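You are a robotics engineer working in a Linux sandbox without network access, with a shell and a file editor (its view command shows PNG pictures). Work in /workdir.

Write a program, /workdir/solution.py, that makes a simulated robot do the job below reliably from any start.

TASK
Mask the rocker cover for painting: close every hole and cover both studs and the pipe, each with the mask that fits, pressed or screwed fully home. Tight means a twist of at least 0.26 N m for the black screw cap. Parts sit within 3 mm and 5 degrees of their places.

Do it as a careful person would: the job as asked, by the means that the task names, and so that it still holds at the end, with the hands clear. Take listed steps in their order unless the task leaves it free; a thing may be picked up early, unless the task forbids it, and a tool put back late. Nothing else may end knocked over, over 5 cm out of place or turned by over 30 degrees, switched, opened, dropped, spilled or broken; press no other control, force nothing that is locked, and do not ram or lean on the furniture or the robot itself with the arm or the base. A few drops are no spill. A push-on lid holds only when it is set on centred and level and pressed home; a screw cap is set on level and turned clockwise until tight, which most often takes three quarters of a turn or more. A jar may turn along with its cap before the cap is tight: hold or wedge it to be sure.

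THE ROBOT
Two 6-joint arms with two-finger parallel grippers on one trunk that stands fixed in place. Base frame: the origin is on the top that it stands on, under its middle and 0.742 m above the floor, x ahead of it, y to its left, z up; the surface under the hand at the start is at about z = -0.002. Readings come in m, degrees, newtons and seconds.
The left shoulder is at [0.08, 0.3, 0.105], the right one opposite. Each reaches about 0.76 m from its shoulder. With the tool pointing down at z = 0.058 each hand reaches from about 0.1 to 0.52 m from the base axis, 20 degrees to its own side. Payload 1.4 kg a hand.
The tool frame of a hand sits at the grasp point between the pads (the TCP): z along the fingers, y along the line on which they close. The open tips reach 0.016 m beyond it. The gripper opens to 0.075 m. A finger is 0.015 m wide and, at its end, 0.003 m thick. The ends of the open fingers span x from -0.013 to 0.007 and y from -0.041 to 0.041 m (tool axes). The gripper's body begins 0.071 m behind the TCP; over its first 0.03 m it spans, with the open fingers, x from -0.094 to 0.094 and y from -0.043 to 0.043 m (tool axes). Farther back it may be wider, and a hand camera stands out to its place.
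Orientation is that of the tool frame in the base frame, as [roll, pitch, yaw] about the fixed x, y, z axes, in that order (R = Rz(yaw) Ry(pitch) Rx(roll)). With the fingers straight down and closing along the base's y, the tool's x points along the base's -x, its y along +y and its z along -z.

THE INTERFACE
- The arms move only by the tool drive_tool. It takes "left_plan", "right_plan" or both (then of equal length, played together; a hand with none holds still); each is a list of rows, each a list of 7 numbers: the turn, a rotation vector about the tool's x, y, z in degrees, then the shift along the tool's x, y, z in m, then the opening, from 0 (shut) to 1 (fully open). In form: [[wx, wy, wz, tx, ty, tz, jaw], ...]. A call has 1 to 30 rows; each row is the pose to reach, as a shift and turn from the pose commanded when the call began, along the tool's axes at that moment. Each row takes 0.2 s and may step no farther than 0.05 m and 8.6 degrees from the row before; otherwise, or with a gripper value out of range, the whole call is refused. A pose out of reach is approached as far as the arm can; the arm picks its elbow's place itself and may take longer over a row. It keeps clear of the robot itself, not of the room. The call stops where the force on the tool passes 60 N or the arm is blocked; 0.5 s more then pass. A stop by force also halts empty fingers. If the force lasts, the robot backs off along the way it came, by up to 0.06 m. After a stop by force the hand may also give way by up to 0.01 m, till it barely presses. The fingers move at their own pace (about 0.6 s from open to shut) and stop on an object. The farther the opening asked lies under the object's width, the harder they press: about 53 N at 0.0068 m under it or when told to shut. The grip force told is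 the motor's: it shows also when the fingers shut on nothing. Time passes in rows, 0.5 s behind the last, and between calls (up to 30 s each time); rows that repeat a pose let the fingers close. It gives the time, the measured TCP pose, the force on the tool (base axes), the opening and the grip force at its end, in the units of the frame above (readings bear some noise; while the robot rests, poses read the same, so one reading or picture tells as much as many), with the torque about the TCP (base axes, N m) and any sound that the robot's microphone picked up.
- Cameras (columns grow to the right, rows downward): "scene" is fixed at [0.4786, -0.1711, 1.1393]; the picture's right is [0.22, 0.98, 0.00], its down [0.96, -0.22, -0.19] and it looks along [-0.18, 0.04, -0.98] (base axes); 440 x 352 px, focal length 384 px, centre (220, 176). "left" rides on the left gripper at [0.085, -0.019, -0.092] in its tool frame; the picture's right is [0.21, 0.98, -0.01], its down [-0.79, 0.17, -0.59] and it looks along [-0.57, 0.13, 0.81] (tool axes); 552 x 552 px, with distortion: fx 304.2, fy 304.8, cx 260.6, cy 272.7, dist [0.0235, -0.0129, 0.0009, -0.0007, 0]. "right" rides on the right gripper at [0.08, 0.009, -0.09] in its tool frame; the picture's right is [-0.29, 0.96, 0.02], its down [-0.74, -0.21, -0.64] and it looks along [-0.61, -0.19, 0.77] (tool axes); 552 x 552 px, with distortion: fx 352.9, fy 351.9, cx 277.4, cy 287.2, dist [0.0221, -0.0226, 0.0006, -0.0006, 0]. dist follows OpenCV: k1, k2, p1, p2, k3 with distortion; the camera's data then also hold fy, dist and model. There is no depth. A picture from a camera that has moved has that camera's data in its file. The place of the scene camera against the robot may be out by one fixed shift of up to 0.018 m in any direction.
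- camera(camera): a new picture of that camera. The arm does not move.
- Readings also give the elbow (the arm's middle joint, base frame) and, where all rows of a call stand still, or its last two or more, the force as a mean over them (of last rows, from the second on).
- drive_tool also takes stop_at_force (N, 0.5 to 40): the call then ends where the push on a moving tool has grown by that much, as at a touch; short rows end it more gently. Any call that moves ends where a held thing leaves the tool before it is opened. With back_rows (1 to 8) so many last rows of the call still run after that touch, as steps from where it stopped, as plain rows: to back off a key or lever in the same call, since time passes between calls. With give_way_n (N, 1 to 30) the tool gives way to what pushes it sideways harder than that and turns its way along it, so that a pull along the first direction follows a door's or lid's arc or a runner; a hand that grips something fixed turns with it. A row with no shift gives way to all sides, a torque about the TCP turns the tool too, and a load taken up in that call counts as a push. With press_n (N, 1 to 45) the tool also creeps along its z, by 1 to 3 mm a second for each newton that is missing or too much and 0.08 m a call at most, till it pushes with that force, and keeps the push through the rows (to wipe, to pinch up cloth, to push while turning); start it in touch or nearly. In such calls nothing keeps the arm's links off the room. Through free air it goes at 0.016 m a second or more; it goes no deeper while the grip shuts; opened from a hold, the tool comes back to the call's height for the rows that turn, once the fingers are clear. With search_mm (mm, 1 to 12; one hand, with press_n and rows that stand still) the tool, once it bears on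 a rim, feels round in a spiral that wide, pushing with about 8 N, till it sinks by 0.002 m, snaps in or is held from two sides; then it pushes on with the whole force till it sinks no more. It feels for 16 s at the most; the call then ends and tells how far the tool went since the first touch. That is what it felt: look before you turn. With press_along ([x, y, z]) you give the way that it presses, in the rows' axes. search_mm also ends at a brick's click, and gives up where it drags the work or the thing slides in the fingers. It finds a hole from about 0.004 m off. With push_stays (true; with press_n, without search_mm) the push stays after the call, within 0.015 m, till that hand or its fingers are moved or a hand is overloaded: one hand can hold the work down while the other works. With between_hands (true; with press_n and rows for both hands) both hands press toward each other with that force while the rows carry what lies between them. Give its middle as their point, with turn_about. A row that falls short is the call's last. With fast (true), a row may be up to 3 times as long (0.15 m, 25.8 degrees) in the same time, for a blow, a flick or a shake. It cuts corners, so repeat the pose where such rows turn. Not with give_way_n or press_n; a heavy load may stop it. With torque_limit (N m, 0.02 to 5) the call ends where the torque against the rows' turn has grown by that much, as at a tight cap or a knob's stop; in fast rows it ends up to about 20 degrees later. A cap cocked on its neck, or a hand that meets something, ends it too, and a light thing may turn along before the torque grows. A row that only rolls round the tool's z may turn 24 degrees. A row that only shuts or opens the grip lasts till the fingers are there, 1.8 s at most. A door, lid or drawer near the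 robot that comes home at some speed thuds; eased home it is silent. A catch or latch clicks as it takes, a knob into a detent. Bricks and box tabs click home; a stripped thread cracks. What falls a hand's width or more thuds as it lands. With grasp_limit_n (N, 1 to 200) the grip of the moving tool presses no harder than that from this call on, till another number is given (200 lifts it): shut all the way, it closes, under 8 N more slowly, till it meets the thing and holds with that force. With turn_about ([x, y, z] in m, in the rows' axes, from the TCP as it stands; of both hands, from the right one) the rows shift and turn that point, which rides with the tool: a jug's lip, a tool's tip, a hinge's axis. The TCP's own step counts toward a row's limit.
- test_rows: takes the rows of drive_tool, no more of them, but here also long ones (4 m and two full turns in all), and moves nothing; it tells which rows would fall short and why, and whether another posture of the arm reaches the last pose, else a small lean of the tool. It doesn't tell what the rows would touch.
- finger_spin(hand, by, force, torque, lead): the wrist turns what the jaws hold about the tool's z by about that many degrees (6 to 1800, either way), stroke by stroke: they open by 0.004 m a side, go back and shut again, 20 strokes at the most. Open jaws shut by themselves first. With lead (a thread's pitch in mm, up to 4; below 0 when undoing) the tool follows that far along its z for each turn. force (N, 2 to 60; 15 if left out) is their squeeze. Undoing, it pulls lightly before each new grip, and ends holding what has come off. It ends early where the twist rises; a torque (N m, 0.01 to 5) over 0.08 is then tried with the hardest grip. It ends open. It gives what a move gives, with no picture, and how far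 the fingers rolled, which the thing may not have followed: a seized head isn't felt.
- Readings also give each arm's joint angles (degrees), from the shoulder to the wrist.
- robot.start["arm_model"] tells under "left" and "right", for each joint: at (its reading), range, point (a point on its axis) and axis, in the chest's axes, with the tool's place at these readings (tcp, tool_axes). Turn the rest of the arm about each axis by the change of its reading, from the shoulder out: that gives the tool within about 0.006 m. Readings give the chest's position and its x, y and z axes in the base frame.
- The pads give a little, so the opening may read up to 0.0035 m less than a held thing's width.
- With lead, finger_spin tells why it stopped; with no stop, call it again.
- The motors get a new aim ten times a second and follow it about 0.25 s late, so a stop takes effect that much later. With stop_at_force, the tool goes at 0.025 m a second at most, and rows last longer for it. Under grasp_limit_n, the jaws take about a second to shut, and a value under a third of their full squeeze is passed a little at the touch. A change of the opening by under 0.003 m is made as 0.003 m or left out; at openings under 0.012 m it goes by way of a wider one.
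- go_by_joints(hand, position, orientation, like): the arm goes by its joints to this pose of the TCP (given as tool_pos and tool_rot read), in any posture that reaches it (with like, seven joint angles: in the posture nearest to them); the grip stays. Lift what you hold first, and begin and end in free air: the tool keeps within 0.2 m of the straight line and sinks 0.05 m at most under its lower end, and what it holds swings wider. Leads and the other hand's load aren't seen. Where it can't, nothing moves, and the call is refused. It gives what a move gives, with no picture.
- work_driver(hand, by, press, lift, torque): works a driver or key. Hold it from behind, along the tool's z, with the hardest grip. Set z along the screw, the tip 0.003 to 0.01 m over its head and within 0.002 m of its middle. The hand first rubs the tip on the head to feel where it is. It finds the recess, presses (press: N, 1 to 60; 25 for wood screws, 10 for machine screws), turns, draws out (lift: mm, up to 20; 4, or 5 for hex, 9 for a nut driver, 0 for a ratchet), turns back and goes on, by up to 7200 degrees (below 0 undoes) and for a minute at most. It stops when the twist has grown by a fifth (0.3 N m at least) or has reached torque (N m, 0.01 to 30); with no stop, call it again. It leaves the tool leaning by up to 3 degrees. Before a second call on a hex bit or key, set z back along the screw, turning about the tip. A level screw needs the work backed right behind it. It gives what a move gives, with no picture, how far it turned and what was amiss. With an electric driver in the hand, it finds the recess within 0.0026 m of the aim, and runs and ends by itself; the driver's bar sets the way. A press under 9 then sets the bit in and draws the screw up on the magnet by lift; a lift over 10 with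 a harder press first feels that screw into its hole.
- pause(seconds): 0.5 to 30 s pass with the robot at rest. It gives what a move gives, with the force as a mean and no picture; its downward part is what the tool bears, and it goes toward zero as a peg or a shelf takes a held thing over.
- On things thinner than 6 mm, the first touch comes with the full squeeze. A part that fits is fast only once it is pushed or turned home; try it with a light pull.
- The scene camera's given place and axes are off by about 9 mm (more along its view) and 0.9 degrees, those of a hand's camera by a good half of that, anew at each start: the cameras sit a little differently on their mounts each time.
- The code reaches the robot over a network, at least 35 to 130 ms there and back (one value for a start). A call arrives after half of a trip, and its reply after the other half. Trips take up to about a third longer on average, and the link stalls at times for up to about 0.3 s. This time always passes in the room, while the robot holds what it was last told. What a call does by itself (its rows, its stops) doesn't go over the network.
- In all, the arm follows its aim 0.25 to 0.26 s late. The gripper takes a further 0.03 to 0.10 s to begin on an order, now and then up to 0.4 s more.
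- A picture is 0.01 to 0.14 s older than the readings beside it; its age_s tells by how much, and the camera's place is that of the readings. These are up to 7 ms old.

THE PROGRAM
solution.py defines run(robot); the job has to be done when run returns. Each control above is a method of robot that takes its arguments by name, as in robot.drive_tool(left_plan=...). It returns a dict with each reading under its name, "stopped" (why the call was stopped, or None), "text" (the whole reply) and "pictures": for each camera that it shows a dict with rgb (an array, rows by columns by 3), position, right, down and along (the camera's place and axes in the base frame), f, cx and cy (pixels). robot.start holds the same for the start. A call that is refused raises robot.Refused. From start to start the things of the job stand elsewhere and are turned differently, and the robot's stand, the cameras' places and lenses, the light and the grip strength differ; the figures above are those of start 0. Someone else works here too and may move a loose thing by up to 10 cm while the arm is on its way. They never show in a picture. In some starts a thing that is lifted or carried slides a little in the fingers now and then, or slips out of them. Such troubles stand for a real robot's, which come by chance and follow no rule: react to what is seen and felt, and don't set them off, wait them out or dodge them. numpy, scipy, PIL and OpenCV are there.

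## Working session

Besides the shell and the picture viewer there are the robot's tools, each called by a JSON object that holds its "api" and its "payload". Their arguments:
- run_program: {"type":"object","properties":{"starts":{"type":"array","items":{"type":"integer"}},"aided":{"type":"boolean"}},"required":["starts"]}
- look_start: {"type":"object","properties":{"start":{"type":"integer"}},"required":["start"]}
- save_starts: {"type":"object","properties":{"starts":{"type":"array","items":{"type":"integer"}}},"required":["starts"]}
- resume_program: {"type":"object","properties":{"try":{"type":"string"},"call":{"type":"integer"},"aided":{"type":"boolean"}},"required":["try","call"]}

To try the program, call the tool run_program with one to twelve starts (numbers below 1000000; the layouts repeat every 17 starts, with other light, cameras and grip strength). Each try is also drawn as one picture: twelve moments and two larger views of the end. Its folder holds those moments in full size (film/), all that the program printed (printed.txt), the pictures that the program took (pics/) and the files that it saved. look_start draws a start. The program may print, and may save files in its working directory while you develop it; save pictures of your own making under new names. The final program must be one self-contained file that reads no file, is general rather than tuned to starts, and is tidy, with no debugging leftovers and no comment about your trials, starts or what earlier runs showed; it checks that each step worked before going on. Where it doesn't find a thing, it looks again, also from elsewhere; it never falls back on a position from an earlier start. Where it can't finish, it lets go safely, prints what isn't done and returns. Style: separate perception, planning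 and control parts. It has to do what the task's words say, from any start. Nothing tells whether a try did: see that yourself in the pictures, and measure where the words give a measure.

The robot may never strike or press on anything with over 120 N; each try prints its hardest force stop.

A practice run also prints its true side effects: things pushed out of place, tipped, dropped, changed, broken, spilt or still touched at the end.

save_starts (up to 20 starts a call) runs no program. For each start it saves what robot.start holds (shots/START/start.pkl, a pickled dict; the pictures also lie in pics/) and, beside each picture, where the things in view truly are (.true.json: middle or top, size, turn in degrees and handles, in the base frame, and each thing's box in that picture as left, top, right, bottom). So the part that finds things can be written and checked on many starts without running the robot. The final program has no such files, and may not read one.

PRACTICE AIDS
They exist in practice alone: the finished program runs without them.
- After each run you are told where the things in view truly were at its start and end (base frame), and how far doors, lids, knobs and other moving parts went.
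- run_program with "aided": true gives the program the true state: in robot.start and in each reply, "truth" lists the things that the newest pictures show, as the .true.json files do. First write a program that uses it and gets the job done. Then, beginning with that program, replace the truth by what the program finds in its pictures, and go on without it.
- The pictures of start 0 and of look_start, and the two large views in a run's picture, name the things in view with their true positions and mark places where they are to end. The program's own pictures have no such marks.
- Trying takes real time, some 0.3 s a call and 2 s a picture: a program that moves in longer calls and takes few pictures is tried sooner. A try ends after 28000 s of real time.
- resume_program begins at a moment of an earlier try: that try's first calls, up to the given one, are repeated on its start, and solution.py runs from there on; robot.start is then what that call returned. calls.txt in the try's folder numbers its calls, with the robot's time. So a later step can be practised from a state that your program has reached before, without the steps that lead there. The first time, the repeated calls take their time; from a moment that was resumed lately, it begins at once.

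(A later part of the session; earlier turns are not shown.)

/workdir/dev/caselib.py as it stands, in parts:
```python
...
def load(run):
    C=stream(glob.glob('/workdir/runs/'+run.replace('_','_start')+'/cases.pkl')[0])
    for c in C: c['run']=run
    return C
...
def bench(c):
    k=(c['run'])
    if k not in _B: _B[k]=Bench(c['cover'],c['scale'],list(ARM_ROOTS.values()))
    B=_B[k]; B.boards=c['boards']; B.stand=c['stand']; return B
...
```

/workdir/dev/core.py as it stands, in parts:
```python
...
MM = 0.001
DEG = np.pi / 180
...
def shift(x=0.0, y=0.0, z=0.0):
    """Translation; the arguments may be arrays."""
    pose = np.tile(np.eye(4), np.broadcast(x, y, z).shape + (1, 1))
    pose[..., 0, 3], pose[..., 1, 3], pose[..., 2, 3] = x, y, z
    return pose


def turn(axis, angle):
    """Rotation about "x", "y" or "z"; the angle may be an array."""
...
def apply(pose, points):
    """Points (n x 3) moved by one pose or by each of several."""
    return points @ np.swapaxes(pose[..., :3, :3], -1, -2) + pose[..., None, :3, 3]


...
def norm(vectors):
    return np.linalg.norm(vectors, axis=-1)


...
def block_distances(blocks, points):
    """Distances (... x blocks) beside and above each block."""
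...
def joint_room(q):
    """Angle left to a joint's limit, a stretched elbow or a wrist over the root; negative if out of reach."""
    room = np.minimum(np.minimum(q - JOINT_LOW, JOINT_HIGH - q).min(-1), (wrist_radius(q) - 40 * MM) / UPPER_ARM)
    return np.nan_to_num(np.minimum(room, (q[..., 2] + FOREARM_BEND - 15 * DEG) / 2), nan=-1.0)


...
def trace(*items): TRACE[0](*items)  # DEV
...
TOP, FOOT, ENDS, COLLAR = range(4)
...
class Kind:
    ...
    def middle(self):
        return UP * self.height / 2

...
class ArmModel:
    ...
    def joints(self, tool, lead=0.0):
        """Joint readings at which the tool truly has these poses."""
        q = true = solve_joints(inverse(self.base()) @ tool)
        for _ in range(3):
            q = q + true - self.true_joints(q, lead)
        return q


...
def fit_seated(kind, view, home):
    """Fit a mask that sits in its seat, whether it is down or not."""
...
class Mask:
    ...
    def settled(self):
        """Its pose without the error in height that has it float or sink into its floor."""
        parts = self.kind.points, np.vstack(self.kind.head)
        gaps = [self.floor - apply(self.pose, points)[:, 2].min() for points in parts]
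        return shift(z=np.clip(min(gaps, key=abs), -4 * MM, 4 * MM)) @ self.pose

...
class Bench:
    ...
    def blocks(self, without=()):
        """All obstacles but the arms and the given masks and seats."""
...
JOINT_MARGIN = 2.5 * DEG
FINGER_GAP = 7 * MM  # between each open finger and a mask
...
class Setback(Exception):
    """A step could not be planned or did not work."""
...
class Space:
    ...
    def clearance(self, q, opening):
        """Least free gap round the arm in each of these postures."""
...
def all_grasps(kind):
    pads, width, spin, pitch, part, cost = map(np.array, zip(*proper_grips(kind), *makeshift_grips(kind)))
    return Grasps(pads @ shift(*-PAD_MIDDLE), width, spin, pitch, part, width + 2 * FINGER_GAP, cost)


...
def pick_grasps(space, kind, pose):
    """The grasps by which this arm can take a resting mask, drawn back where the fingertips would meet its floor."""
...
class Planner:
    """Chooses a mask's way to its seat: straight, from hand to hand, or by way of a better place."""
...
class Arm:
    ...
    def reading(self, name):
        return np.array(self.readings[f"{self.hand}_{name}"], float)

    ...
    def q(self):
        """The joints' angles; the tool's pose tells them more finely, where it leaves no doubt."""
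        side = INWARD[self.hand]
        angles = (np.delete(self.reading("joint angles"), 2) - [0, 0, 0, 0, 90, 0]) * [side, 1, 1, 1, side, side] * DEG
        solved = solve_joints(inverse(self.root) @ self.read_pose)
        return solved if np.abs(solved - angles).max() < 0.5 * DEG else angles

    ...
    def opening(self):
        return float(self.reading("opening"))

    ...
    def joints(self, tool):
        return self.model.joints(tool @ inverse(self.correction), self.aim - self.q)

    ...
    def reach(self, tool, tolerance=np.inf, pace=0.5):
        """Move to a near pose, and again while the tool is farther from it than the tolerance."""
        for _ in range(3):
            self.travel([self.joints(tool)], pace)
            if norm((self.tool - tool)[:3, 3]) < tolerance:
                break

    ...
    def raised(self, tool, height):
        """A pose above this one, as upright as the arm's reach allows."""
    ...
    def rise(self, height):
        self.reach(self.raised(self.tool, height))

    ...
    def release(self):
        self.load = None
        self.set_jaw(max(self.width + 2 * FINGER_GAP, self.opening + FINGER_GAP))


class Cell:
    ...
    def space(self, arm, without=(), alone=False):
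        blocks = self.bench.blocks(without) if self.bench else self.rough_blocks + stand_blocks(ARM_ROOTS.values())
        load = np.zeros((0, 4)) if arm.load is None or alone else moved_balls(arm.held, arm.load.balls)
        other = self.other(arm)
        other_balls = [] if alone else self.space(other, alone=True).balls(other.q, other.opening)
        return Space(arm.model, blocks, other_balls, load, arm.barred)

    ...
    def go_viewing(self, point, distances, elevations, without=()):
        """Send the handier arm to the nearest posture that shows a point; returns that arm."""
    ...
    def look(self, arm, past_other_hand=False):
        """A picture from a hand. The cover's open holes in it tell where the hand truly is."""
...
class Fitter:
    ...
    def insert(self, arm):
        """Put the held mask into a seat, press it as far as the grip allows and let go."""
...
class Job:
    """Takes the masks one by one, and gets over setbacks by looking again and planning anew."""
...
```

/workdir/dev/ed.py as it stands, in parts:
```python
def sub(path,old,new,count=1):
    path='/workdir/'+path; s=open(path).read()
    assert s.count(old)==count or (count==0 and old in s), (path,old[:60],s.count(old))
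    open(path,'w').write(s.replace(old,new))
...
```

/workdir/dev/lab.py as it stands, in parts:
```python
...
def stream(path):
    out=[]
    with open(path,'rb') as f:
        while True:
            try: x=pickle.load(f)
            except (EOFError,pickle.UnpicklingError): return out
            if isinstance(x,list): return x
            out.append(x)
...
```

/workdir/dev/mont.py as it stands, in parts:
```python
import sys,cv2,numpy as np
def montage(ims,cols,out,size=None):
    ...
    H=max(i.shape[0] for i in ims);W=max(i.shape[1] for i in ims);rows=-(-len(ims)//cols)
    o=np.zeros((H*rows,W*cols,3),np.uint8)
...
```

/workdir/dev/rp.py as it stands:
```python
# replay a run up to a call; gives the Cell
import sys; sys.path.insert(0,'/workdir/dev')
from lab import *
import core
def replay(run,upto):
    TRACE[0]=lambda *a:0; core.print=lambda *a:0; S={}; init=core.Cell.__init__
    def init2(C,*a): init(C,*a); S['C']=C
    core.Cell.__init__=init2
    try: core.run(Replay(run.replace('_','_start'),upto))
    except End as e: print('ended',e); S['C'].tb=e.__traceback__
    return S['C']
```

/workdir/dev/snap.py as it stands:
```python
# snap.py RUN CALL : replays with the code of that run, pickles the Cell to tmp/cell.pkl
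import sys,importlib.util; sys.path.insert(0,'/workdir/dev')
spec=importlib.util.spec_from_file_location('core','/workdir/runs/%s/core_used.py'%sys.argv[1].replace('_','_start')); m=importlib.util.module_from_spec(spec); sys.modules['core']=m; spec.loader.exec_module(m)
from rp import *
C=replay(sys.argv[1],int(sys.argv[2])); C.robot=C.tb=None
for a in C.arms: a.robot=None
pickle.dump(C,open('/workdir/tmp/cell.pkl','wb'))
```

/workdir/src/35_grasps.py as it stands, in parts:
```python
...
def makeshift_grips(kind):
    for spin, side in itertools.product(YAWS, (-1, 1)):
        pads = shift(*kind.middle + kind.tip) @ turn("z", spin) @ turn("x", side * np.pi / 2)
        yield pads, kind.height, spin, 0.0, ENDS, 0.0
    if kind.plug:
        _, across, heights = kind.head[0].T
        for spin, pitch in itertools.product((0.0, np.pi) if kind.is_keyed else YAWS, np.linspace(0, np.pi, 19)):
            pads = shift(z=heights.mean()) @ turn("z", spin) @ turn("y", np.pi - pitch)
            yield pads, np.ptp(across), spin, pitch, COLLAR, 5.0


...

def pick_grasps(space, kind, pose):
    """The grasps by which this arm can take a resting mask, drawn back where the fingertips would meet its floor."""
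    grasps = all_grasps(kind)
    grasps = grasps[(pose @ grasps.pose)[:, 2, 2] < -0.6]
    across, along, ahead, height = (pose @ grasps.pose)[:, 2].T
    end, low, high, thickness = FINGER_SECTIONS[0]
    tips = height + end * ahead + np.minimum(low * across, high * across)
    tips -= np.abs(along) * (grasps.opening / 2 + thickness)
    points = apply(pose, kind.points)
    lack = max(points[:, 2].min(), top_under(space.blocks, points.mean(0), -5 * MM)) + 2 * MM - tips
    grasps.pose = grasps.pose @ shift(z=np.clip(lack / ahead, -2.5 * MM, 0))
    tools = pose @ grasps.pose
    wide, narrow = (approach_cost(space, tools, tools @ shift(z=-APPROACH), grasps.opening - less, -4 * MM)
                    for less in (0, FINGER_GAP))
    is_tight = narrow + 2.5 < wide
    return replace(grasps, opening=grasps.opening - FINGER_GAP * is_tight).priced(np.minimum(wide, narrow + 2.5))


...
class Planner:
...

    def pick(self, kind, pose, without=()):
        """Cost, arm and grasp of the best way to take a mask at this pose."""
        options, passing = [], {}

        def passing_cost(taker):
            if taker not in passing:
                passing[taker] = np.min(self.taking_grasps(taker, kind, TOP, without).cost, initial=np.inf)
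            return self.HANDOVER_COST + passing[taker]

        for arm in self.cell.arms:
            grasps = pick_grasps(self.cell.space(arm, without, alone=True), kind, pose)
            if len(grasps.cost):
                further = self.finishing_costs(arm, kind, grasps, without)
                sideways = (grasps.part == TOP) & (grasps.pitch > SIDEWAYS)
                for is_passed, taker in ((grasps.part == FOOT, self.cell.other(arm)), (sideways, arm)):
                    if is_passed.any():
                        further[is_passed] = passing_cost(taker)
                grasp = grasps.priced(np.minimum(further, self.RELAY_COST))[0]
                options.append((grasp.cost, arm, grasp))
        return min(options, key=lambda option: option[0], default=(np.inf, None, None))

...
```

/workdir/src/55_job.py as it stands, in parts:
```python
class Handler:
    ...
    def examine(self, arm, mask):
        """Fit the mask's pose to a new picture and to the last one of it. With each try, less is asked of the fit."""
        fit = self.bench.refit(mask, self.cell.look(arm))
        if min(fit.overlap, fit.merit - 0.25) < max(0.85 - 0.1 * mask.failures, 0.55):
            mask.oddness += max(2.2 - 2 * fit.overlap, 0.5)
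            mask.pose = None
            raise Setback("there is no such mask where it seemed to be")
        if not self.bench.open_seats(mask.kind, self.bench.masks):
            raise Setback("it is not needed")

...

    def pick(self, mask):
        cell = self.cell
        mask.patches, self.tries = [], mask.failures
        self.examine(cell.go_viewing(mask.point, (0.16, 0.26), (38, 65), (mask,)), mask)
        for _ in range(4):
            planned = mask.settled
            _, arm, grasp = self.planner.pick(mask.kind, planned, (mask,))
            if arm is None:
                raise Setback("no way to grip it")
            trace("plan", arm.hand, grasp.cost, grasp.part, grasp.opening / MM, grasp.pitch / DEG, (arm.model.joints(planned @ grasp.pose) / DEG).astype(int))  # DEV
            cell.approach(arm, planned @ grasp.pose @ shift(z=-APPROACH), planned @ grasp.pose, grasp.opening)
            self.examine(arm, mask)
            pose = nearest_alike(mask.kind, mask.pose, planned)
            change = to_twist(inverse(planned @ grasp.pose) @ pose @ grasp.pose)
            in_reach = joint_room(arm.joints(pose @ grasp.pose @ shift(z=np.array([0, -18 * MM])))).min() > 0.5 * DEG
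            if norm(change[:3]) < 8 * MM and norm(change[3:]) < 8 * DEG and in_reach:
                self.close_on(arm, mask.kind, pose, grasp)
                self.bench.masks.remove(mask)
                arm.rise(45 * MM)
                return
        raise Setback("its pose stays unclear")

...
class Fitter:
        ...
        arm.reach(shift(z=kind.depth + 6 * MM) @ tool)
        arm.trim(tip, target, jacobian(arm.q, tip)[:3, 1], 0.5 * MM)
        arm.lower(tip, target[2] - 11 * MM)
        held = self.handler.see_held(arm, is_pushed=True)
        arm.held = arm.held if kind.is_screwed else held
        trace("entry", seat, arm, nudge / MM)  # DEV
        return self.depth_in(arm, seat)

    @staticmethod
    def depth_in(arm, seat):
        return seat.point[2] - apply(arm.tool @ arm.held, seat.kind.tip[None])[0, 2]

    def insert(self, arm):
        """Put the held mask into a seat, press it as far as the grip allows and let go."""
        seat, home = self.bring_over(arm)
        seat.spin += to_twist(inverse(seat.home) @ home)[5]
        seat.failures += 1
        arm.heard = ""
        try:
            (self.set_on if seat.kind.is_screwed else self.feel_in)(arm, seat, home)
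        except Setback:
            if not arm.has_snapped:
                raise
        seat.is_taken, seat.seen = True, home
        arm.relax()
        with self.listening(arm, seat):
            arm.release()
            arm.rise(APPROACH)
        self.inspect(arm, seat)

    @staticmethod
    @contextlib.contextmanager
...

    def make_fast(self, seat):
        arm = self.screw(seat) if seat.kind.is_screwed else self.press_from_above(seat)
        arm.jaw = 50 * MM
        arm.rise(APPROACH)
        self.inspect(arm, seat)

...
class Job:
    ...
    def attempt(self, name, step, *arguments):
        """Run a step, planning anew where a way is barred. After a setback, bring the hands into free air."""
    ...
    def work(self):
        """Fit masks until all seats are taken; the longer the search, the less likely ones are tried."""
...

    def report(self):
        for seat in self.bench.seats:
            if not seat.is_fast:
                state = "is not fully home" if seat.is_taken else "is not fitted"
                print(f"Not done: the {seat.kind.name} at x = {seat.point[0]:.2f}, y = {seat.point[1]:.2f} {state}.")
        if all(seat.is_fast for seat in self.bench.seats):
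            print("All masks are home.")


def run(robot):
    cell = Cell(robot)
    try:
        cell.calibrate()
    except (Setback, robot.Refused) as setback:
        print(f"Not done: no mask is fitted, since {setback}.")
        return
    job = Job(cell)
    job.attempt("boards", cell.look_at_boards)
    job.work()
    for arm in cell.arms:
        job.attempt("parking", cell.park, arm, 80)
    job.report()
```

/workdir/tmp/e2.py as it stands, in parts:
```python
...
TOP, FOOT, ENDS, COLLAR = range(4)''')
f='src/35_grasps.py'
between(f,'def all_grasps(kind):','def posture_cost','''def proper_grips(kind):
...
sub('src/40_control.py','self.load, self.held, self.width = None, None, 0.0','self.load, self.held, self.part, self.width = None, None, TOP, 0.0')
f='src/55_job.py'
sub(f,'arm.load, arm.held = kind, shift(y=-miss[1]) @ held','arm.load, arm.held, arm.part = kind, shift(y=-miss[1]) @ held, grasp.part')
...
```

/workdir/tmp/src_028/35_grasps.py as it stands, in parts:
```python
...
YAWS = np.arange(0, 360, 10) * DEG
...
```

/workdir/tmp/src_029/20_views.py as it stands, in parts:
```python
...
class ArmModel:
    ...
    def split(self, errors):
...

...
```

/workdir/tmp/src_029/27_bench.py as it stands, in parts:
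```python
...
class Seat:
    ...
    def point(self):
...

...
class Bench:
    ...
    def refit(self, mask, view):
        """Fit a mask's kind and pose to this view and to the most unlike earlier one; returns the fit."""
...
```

```bash
cd /workdir && cat src/27_bench.py; python dev/show.py 034_165 400 3 791:2:276,200 797:2:276,240 800:2:276,200
```

```text
# ======================================================================================
# Perception: what is where on the bench
# ======================================================================================

@dataclass(eq=False)
class Seat:
    kind: Kind
    mouth: np.ndarray
    spin: float = 0.0
    is_taken: bool = False
    is_fast: bool = False
    seen: np.ndarray = None
    failures: int = 0

    @property
    def is_wanted(self):
        """Whether it is empty and not given up."""
        return not self.is_taken and self.failures < 8

    @property
    def height(self):
        """How far above home its mask stood when last seen."""
        return self.seen[2, 3] - self.home[2, 3]

    @property
    def tilt(self):
        return angle_between(self.seen[:3, 2], UP)

    @property
    def home(self):
        return self.mouth @ shift(z=-self.kind.depth) @ turn("z", self.spin)

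    @property
    def point(self):
        return self.mouth[:3, 3]

    @property
    def head(self):
        """Middle of what shows of the mask when it is home."""
        return apply(self.home, np.vstack(self.kind.head)).mean(0)


@dataclass(eq=False)
class Mask:
    """A loose mask, or something of its colour."""
    kind: Kind
    point: np.ndarray
    floor: float
    doubt: float
    oddness: float
    pose: np.ndarray = None
    patches: list = field(default_factory=list)
    failures: int = 0

    def set_pose(self, pose):
        self.pose, self.point, self.doubt = pose, (pose @ shift(*self.kind.middle))[:3, 3], 1 * MM

    @property
    def settled(self):
        """Its pose without the error in height that has it float or sink into its floor."""
        parts = self.kind.points, np.vstack(self.kind.head)
        gaps = [self.floor - apply(self.pose, points)[:, 2].min() for points in parts]
        return shift(z=np.clip(min(gaps, key=abs), -4 * MM, 4 * MM)) @ self.pose

    @property
    def block(self):
        if self.pose is None:
            return column(self.point, 0.8 * self.kind.radius + self.doubt / 2, self.floor + self.kind.height)
        points = apply(self.pose, self.kind.points)
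        return column(self.point, norm((points - self.point)[:, :2]).max(), points[:, 2].max())


# Bounds of the oddness of what may be a mask; below zero it is known to be there.
LIKELY, LOOKALIKE, UNLIKELY = 1.0, 1.5, 3.0


class Bench:
    """The cover with its seats, the boards and the loose masks."""

    CELL = 2.5 * MM
    GRID = np.stack(np.meshgrid(np.arange(-0.1, 0.78, CELL), np.arange(-0.85, 0.85, CELL), 12 * MM), -1)[:, :, 0]

    def __init__(self, cover, scale, bases):
        self.cover, self.scale = cover, scale
        self.kinds = [kind.scaled(scale) for kind in KINDS]
        self.seats = [Seat(kind, self.on_cover(*mouth)) for kind, mouths in zip(self.kinds, SEATS) for mouth in mouths]
        self.stand = stand_blocks(bases)
        self.boards, self.masks = [], []

    def kinds_in(self, colour):
        """The kinds of this colour, smallest first."""
        return sorted((kind for kind in self.kinds if kind.colour == colour), key=lambda kind: kind.area)

    def open_seats(self, kind, without=()):
        """The empty seats of a kind on which no other mask lies."""
        strays = [mask for mask in self.masks
                  if mask.pose is not None and mask.oddness < LIKELY and mask not in without]
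        return [seat for seat in self.seats if seat.kind is kind and seat.is_wanted
                and all(norm((mask.point - seat.point)[:2]) > 20 * MM for mask in strays)]

    def unseat(self, seat):
        """From now on, count the mask in this seat as a loose one."""
        seat.is_taken = seat.is_fast = False
        mask = Mask(seat.kind, seat.head, apply(seat.seen, np.vstack(seat.kind.head))[:, 2].min(), 0.0, -0.5)
        mask.set_pose(seat.seen)
        self.masks.append(mask)

    def on_cover(self, x=0, y=0, z=0):
        return self.cover @ shift(*np.array([x, y, z]) * MM * self.scale)

    def sized_block(self, pose, *sizes):
        return block(pose, *np.array(sizes) * MM * self.scale)

    @property
    def surfaces(self):
        """Blocks on which a mask can rest."""
        return ([self.sized_block(self.cover, 221, 102, 7), self.sized_block(self.cover, 184, 78, 53, 15)]
                + [self.sized_block(pose, 76, 86, 22) for pose, _ in self.boards] + self.stand[:2])

    def blocks(self, without=()):
        """All obstacles but the arms and the given masks and seats."""
        blocks = self.surfaces + self.stand[2:] + [self.sized_block(self.cover, 197, 93, 16)]
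        blocks += [self.sized_block(self.on_cover(x, y), 30, 18, 22) for x in (-176, 176) for y in (-83, 83)]
        for seat in self.seats:
            if seat not in without:
                radius = norm(seat.kind.points[:, :2]).max()
                top = seat.home[2, 3] + seat.kind.height + 2 * MM if seat.is_taken else seat.point[2]
                blocks.append(column(seat.point, radius + 1 * MM, top))
        return blocks + [mask.block for mask in self.masks if mask not in without and mask.oddness < LIKELY]

    def floor_under(self, point, margin=0.0):
        return top_under(self.surfaces, point, margin)

    def cover_grey(self, view):
        """Colour values of the cover's top in this view, or None if too little of it shows."""
        spots = MM * self.scale * np.array(list(itertools.product(range(-165, 166, 10), range(-55, 56, 10), [52])))
        pixels = view.project(apply(self.cover, spots))
        pixels = pixels[view.shows(pixels)]
        return np.median(sample(colour_values(view), pixels[None])[0], 0) if len(pixels) > 12 else None

    def note_boards(self, view, rims):
        holes = BOARD_HOLES * self.scale
        beside = block_distances(self.surfaces[1:2], view.on_level(rims.mean(1), 55 * MM))[0][:, 0]
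        rims, used = rims[beside > 10 * MM], set()
        for pose, pairing in match_pattern(view, rims, holes, 4 * MM, 0.06):
            found = set(pairing[pairing >= 0])
            if len(found) >= 3 and holes[pairing >= 0, 3].sum() > 24 * MM and not found & used:
                used |= found
                doubt = norm(pose[:3, 3] - view.eye) / len(found)
                known = [(board, norm((board[0] - pose)[:3, 3])) for board in self.boards]
                if all(doubt < other or gap > 20 * MM + 2 * view.doubt for (_, other), gap in known if gap < 0.13):
                    self.boards = [board for board, gap in known if gap >= 0.13] + [(pose, doubt)]

    def spots(self, view):
        """Each spot that stands out in a mask's colour: the colour, its cells, its contrast, and
        how much of its surround is hidden."""
        pixels = view.project(self.GRID)
        shown = view.shows(pixels) & (unit(view.eye - self.GRID)[..., 2] > 0.4)
        values = sample(colour_values(view), pixels)
        for colour in dict.fromkeys(kind.colour for kind in self.kinds if shown.any()):
            strength = tint(values, colour, view.grey)
            signal = (4.5 - values[..., 2]) / 2 if colour == "black" else strength
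            levels = np.clip(128 + 80 * np.where(shown, signal, np.median(signal[shown])), 0, 255).astype(np.uint8)
            rise = cv2.subtract(levels, cv2.medianBlur(levels, 41)) * (cv2.dilate(strength, disc(11)) > 0)
            marked = (rise > np.maximum(0.4 * cv2.dilate(rise, disc(15)), 8)).astype(np.uint8)
            marked = cv2.morphologyEx(marked, cv2.MORPH_OPEN, disc(9) if colour == "black" else np.ones((2, 2)))
            _, labels, boxes, _ = cv2.connectedComponentsWithStats(marked)
            for label, (x, y, width, height, _) in list(enumerate(boxes))[1:]:
                box = np.s_[max(y - 5, 0):y + height + 5, max(x - 5, 0):x + width + 5]
                spot = labels[box] == label
                ring = np.abs(cv2.distanceTransform((~spot).astype(np.uint8), cv2.DIST_L2, 3) - 3.5) < 1.5
                redness = np.median(values[box][spot, 0]) - view.grey[0]
                if shown[box][ring].any() and (colour != "yellow" or 0.04 < redness < 0.34):
                    contrast = np.percentile(signal[box][spot], 80) - np.percentile(signal[box][ring & shown[box]], 75)
                    yield colour, self.GRID[box][spot], contrast, 1 - shown[box][ring].mean()

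    def lookalikes(self, colour):
        """Places where a hole or a fitting has this colour."""
        if colour == "black":
            patterns = [(self.cover, COVER_HOLES[:6])] + [(pose, BOARD_HOLES) for pose, _ in self.boards]
            return [hole for pose, holes in patterns for hole in apply(pose, holes[:, :3] * self.scale)]
        return [self.on_cover(*brass)[:3, 3] for brass in BRASS if colour == "yellow"]

    def sightings(self, view):
        """The loose masks that a view shows; a spot counts for the colour that is plainest in it."""
        taken = [seat.head for seat in self.seats if seat.is_taken]
        for colour, cells, contrast, hidden in sorted(self.spots(view), key=lambda spot: -len(spot[1]) * spot[2]):
            middle, is_black = cells.mean(0), colour == "black"
            ray = unit(middle - view.eye)
            for floor in sorted({surface[6] for surface in self.surfaces} | {0.0}, reverse=True):
                point = view.eye + ray * (floor + 12 * MM - view.eye[2]) / ray[2]
                if self.floor_under(point, 3 * MM) >= floor:
                    break
            distance = norm(point - view.eye)
            shrink = distance / norm(middle - view.eye)
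            area = len(cells) * -ray[2] * (shrink * self.CELL) ** 2 * (1.3 if is_black else 1.0)
            kind = min(self.kinds_in(colour), key=lambda kind: abs(np.log(area / kind.area)))
            extent = shrink * norm(np.cross(cells - middle, ray)).max() / kind.radius
            oddness = abs(np.log(area / kind.area)) + max(3 - 10 * contrast, 0) + 2 * max(extent - 1.15, 0) + 2 * hidden
            if is_black and not view.reaches(middle + 25 * MM * ray, self.surfaces[:2] + self.stand, 0.0):
                oddness += 1.2
            oddness += LOOKALIKE * view.lines_up(point, self.lookalikes(colour))
            if oddness < UNLIKELY and not view.lines_up(point, taken):
                taken.append(point)
                doubt = view.doubt + (0.006 * distance + 7 * MM * norm(ray[:2])) / -ray[2] + 20 * MM * hidden
                yield Mask(kind, point, floor, doubt, oddness)

    def note_masks(self, view):
        """Bring the list of loose masks up to date."""
        unseen = list(self.masks)
        for new in list(self.sightings(view)):
            alike = [mask for mask in unseen if mask.kind.colour == new.kind.colour]
            old = min(alike, key=lambda mask: norm(mask.point - new.point), default=None)
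            if old is None or norm(old.point - new.point) > 12 * MM + old.doubt + new.doubt:
                self.masks.append(new)
                continue
            unseen.remove(old)
            if new.doubt < old.doubt:
                old.point, old.floor, old.doubt = new.point, new.floor, new.doubt
            if new.oddness < old.oddness and old.pose is None:
                old.kind, old.oddness = new.kind, new.oddness
            fittings = self.lookalikes(old.kind.colour)
            if old.pose is None and any(norm((old.point - place)[:2]) < 14 * MM for place in fittings):
                old.oddness = max(old.oddness, LOOKALIKE)
        for mask in unseen:
            way = view.eye - mask.point
            ring = view.project(mask.point + np.c_[circle(12 * MM + mask.doubt, 8), np.zeros(8)])
            is_plain = norm(way) < 0.4 and unit(way)[2] > 0.6 and view.shows(ring).all()
            if is_plain and mask.oddness >= 0 and view.reaches(mask.point, self.surfaces + self.stand, 5 * MM):
                self.masks.remove(mask)

    def best_rest(self, mask, kinds, patches):
        """Fit, kind and floor by which a mask explains these patches best."""
        fits = []
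        floors = [mask.floor] + [self.floor_under(mask.point, margin) for margin in (-15 * MM, 15 * MM)]
        for floor in dict.fromkeys(floors + [0.0, BOARD_HOLES[0, 2] * self.scale]):
            if floor in floors or all(fit.overlap < 0.88 for fit, _, _ in fits):
                for kind in kinds:
                    guesses = [mask.pose] if mask.pose is not None and kind is mask.kind else []
                    fits += [(fit, kind, floor) for fit in resting_fits(kind, patches, guesses, floor)]
        for fit, kind, floor in fits:
            point = apply(fit.pose, kind.middle[None])[0]
            fit.merit += 0.1 * any(floor == self.floor_under(point, margin) for margin in (-6 * MM, 6 * MM))
        return max(fits, key=lambda entry: entry[0].merit)

    def readings(self, mask, view, kinds):
        """Ways to tell a mask from its surround: as usual, without the dark fixtures, and by other thresholds."""
        def patches(view, shares, least, most):
            for share in shares:
                patch = Patch(view, kinds[-1], mask.point, 10 * MM + mask.doubt, share)
                if least * kinds[0].area < patch.area < most * kinds[-1].area:
                    yield patch

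        yield from patches(view, [None], 0.25, np.inf)
        if mask.kind.colour == "black":
            yield from patches(view.without(block_corners(self.surfaces[:1] + self.stand[:2])), [None], 0.7, 2.4)
        yield from patches(view, [0.15, 0.75, 0.3, 0.6], 0.55, 2.4)

    def refit(self, mask, view):
        """Fit a mask's kind and pose to this view and to the most unlike earlier one; returns the fit."""
        if mask not in self.masks:
            self.masks.append(mask)
        kinds, sight = self.kinds_in(mask.kind.colour), view.eye - mask.point
        earlier = sorted(mask.patches, key=lambda patch: angle_between(patch.view.eye - mask.point, sight))[-1:]
        for patch in earlier:
            patch.slack = 1.5 * MM
        results = []
        for patch in self.readings(mask, view, kinds):
            patch.slack = 0.2 * MM
            if all(patch.differs_from(result[3]) for result in results):
                results.append((*self.best_rest(mask, kinds, earlier + [patch]), patch))
                if results[-1][0].overlap > 0.9:
                    break
        if not results:
            return Fit(None, 0.0, 0.0)
        fit, mask.kind, mask.floor, patch = max(results, key=lambda result: result[0].merit)
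        mask.patches = earlier + [patch]
        mask.set_pose(fit.pose)
        trace("examine", mask.kind, shape_of(mask.kind), fit, mask.patches, mask.floor / MM)  # DEV
        self.masks = [each for each in self.masks
                      if each is mask or norm(each.point - mask.point) > 12 * MM + 0.5 * each.doubt]
        return fit
```

View /workdir/tmp/a.png

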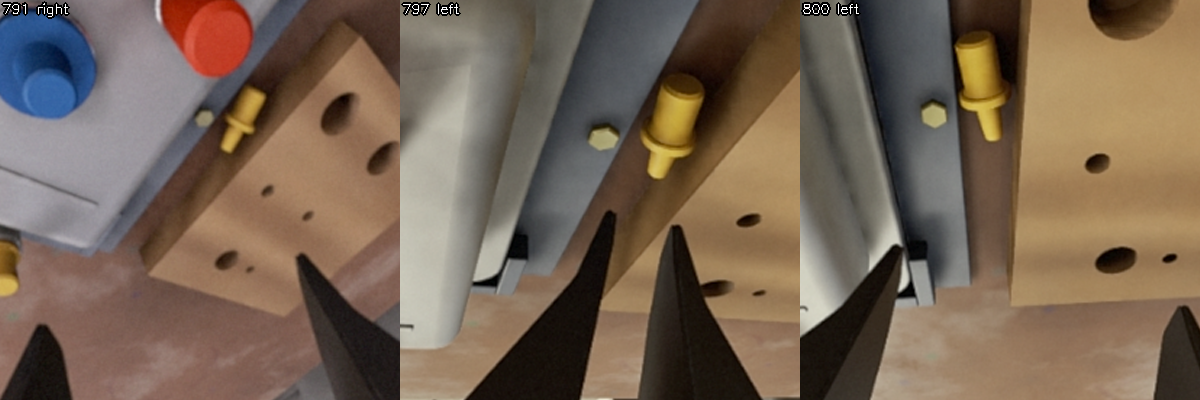

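```bash
cd /workdir && python dev/snap.py 034_165 801 && cat > tmp/q.py <<'EOF'
import sys,time; sys.path.insert(0,'/workdir/dev')
from lab import *
import core
C=pickle.load(open('tmp/cell.pkl','rb')); P=Planner(C); B=C.bench
for m in B.masks: print(m.kind.name,(m.point/MM).round(),round(m.oddness,2),round(m.doubt/MM),m.pose is not None,m.failures) if m.kind.colour=='yellow' or m.oddness<1 else 0
print([( (p[:3,3]/MM).round(),round(np.arctan2(p[1,0],p[0,0])/DEG),round(d,3)) for p,d in B.boards],B.scale, B.cover[:3,3])
m=[m for m in B.masks if m.failures==2][0]
for arm in C.arms:
    sp=C.space(arm,(m,),alone=True); g=pick_grasps(sp,m.kind,m.settled); print(arm.hand,len(g.cost),np.c_[g.cost,g.part,g.pitch/DEG][:5])
    g=all_grasps(m.kind); g=g[(m.settled@g.pose)[:,2,2]<-.6]; q=sp.model.joints(m.settled@g.pose); ok=joint_room(q)>JOINT_MARGIN; g=g[ok]; q=q[ok]
    c=np.array([sp.clearance(q[i][None],g.opening[i]-FINGER_GAP)[0] for i in range(len(q))])
    for part in range(4):
        if (g.part==part).any(): print(' part',part,(g.part==part).sum(),np.sort(c[g.part==part])[-4:]/MM)
d,h=block_distances(sp.blocks,m.point); print([(i,round(d[i]/MM,1),np.round(np.array(sp.blocks[i])/MM)) for i in np.argsort(d)[:4]])
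EOF
python tmp/q.py
```

```text
ended (802, 'drive_tool')
black screw cap [ 648. -579.   12.] 0.31 30 False 0
yellow bung [223. -78.  69.] 1.17 18 False 0
yellow bung [294. -18.   7.] 0.46 1 True 2
[(array([326.,  68.,   0.]), 79, np.float64(0.057)), (array([ 264., -634.,    0.]), 76, np.float64(0.063))] 1.0711556591534694 [ 0.27 -0.26  0.  ]
left 0 []
 part 0 24 [-13.98 -12.3  -12.07  -9.5 ]
 part 1 51 [-7.19 -6.87 -6.72 -6.62]
 part 2 7 [-24.72 -11.04  -7.7   -5.27]
 part 3 20 [-17.87 -14.67 -12.96 -10.09]
right 0 []
 part 0 13 [-10.37 -10.25  -9.5   -7.53]
 part 1 48 [-7.19 -6.87 -6.72 -6.62]
 part 2 7 [-23.16 -12.07 -11.52  -9.68]
 part 3 10 [-13.52 -13.5  -11.42 -10.82]
[(np.int64(2), np.float32(8.6), array([326.,  68., 186., 983.,  81.,  92.,  24.,   0.])), (np.int64(0), np.float32(11.3), array([ 269., -265.,  131.,  991.,  237.,  109.,    7.,    0.])), (np.int64(10), np.float32(37.1), array([ 269., -265.,  131.,  991.,  211.,  100.,   17.,    0.])), (np.int64(1), np.float32(51.0), array([ 269., -265.,  131.,  991.,  197.,   84.,   57.,   16.]))]
```

```bash
cd /workdir && cat > tmp/q2.py <<'EOF'
import sys,glob,re; sys.path.insert(0,'/workdir/dev')
from lab import *
R=[]
for d in sorted(glob.glob('runs/03[034]_*')):
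    calls=[int(l[1:].split()[0]) for l,p in ((l,0) for l in open(d+'/trace.txt')) if '] grip' in l]
    L=stream(d+'/log.pkl')
    for n in calls:
        name,k,r=L[n+1]
        if name!='drive_tool': continue
        h='left' if 'left_plan' in k else 'right'; P=np.array(k[h+'_plan'])
        if norm(P[-1,3:6])<.02: continue
        R.append(((r[h+'_tool_pos'][2]-L[n][2][h+'_tool_pos'][2])*1e3,r[h+'_contact_force'][2],d[5:],n))
R.sort(); print(len(R)); print([(round(a),b,c,n) for a,b,c,n in R[:8]]); print(np.percentile([r[0] for r in R],[1,5,50,95]),np.sort([r[1] for r in R])[:10])
EOF
python tmp/q2.py; grep -n "def lines_up" -A6 src/20_views.py
```

```text
441
[(27, -14.3, '034_start165', 820), (28, -0.8, '033_start154', 880), (28, -0.6, '034_start160', 663), (31, -1.9, '030_start115', 368), (32, -1.0, '033_start153', 607), (34, -2.3, '034_start162', 338), (34, -0.8, '030_start40', 308), (35, -1.2, '034_start48', 701)]
[32.66 37.9  44.5  47.7 ] [-14.3  -3.   -2.9  -2.9  -2.8  -2.6  -2.6  -2.6  -2.5  -2.5]
71:    def lines_up(self, point, places):
72-        """Whether one of the places lies about on the line of sight to a point."""
73-        return any(norm(np.cross(place - self.eye, unit(point - self.eye))) < 14 * MM for place in places)
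74-
75-    def reaches(self, point, blocks, margin):
76-        """Whether the line of sight to a point passes clear of these blocks."""
77-        return in_sight(blocks, self.eye[None], point, margin)[0]
```

```bash
cd /workdir && cat > tmp/e.py <<'EOF'
import sys; sys.path.insert(0,'/workdir/dev')
from ed import *
sub('src/27_bench.py','''    def unseat(self, seat):''','''    def is_fitted(self, mask):
        """Whether what was taken for a loose mask is one that sits in its seat."""
        return any(norm(mask.point - apply(seat.home, seat.kind.middle[None])[0]) < 12 * MM
                   for seat in self.seats if seat.is_taken and seat.kind.colour == mask.kind.colour)

    def unseat(self, seat):''')
sub('src/55_job.py','''        fit = self.bench.refit(mask, self.cell.look(arm))
''','''        fit = self.bench.refit(mask, self.cell.look(arm))
        if self.bench.is_fitted(mask):
            self.bench.masks.remove(mask)
            raise Setback("that one is fitted already")
''')
sub('src/55_job.py','''    def pick(self, mask):
        cell = self.cell
''','''    @staticmethod
    def lift(arm, is_on_cover):
        """Lift a gripped mask. One on the cover gets a light pull first, lest the cover come along."""
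        start = arm.tool
        if is_on_cover:
            arm.rise(18 * MM)
            if arm.reading("contact_force")[2] < -8 and (arm.tool - start)[2, 3] < 10 * MM:
                arm.reach(start)
                arm.release()
                raise Setback("it holds fast to the cover")
        arm.reach(arm.raised(start, 45 * MM))

    def pick(self, mask):
        """Take a mask. If it is hemmed in, the hand may brush past things, and more so after some tries."""
        cell, brush = self.cell, (4 if mask.failures < 3 else 10) * MM
''')
sub('src/55_job.py','self.planner.pick(mask.kind, planned, (mask,))','self.planner.pick(mask.kind, planned, (mask,), brush)')
sub('src/55_job.py','''                self.bench.masks.remove(mask)
                arm.rise(45 * MM)
''','''                try:
                    self.lift(arm, mask.floor > 40 * MM)
                finally:
                    if arm.load:
                        self.bench.masks.remove(mask)
''')
sub('src/35_grasps.py','def pick_grasps(space, kind, pose):','def pick_grasps(space, kind, pose, brush):')
sub('src/35_grasps.py','grasps.opening - less, -4 * MM)','grasps.opening - less, -brush)')
sub('src/35_grasps.py','def pick(self, kind, pose, without=()):','def pick(self, kind, pose, without=(), brush=0.0):')
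sub('src/35_grasps.py','alone=True), kind, pose)','alone=True), kind, pose, brush)')
sub('src/35_grasps.py','''    for spin, side in itertools.product(YAWS, (-1, 1)):
        pads = shift(*kind.middle + kind.tip) @ turn("z", spin) @ turn("x", side * np.pi / 2)
        yield pads, kind.height, spin, 0.0, ENDS, 0.0
''','''    for spin, side, aside, back in itertools.product(YAWS, (-1, 1), (-2.5, 0, 2.5), (0, 2)):
        pads = shift(*kind.middle + kind.tip) @ turn("z", spin) @ turn("x", side * np.pi / 2)
        yield pads @ shift(aside * MM, 0, -back * MM), kind.height, spin, 0.0, ENDS, abs(aside) + back
''')
sub('src/55_job.py','''    def make_fast(self, seat):''','''    def confirm(self, seat):
        """Look at a seat from afar. If its mask shows from neither of two places, the seat counts as empty again."""
        for elevations in ((45, 70), (70, 88)):
            view = self.cell.look(self.cell.go_viewing(seat.head, (0.18, 0.28), elevations))
            if fit_seated(seat.kind, view, seat.home).overlap > 0.4:
                return
        seat.is_taken = seat.is_fast = False
        raise Setback("it is no longer in its seat")

    def make_fast(self, seat):''')
sub('src/55_job.py','''    def report(self):''','''    def review(self):
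        """See that all fitted masks are still there, and fit those again that are not."""
        taken = [seat for seat in self.bench.seats if seat.is_taken]
        for seat in sorted(taken, key=lambda seat: seat.point[1]):
            self.attempt(seat.kind.name, self.fitter.confirm, seat)
        if not all(seat.is_taken for seat in taken):
            self.work()

    def report(self):''')
sub('src/55_job.py','''    job.work()
''','''    job.work()
    job.review()
''')
EOF
python tmp/e.py && sh dev/build.sh final && python dev/lint.py | grep -v "unused const"; cp dev/solution_dev.py solution.py; sed -i 's/g=pick_grasps(sp,m.kind,m.settled)/g=pick_grasps(sp,m.kind,m.settled,.01)/' tmp/q.py; python tmp/q.py | tail -22
```

```text
yellow bung [223. -78.  69.] 1.17 18 False 0
yellow bung [294. -18.   7.] 0.46 1 True 2
[(array([326.,  68.,   0.]), 79, np.float64(0.057)), (array([ 264., -634.,    0.]), 76, np.float64(0.063))] 1.0711556591534694 [ 0.27 -0.26  0.  ]
left 42 [[29.07  2.    0.  ]
 [36.3   2.    0.  ]
 [41.24  2.    0.  ]
 [44.39  2.    0.  ]
 [47.91  2.    0.  ]]
 part 0 24 [-13.98 -12.3  -12.07  -9.5 ]
 part 1 51 [-7.19 -6.87 -6.72 -6.62]
 part 2 42 [-5.27 -4.69 -4.18 -2.46]
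 part 3 20 [-17.87 -14.67 -12.96 -10.09]
right 35 [[ 51.49   2.     0.  ]
 [ 55.3    1.   110.  ]
 [ 56.36   2.     0.  ]
 [ 56.81   1.    90.  ]
 [ 57.27   1.   100.  ]]
 part 0 13 [-10.37 -10.25  -9.5   -7.53]
 part 1 48 [-7.19 -6.87 -6.72 -6.62]
 part 2 42 [-9.14 -8.93 -7.71 -7.45]
 part 3 10 [-13.52 -13.5  -11.42 -10.82]
[(np.int64(2), np.float32(8.6), array([326.,  68., 186., 983.,  81.,  92.,  24.,   0.])), (np.int64(0), np.float32(11.3), array([ 269., -265.,  131.,  991.,  237.,  109.,    7.,    0.])), (np.int64(10), np.float32(37.1), array([ 269., -265.,  131.,  991.,  211.,  100.,   17.,    0.])), (np.int64(1), np.float32(51.0), array([ 269., -265.,  131.,  991.,  197.,   84.,   57.,   16.]))]
```

```bash
cd /workdir && cat > tmp/e.py <<'EOF'
import sys; sys.path.insert(0,'/workdir/dev')
from ed import *
sub('src/55_job.py','''                try:
                    self.lift(arm, mask.floor > 40 * MM)
                finally:
                    if arm.load:
                        self.bench.masks.remove(mask)
''','''                self.bench.masks.remove(mask)
                self.lift(arm, mask.floor > 40 * MM)
''')
EOF
python tmp/e.py && sh dev/build.sh final && python dev/lint.py | grep -v "unused const"; cp dev/solution_dev.py solution.py; cat > dev/exp.py <<'EOF'
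# experiments by start number (only starts saved under shots/)
import pickle,numpy as np,core
from core import *
def number(R,among):
    for n in among:
        s=pickle.load(open(f'/workdir/shots/{n}/start.pkl','rb'))
        if np.allclose(s['pictures']['scene']['position'],R.start['pictures']['scene']['position'],atol=1e-4): return n
def setup(R):
    if number(R,range(50,60)) is not None:
        core.trace('EXP tug')
        review=core.Job.review
        def review2(J):
            for seat in (J.bench.seats[2],J.bench.seats[-1]):
                J.bench.unseat(seat); m=J.bench.masks[-1]; m.failures=1
                J.attempt('tug',J.handler.pick,m)
                for arm in J.cell.arms:
                    if arm.load: J.attempt('down',J.handler.set_down,arm)
                seat.is_taken=seat.is_fast=True
            review(J)
        core.Job.review=review2
EOF
```

```text
(no output)
```

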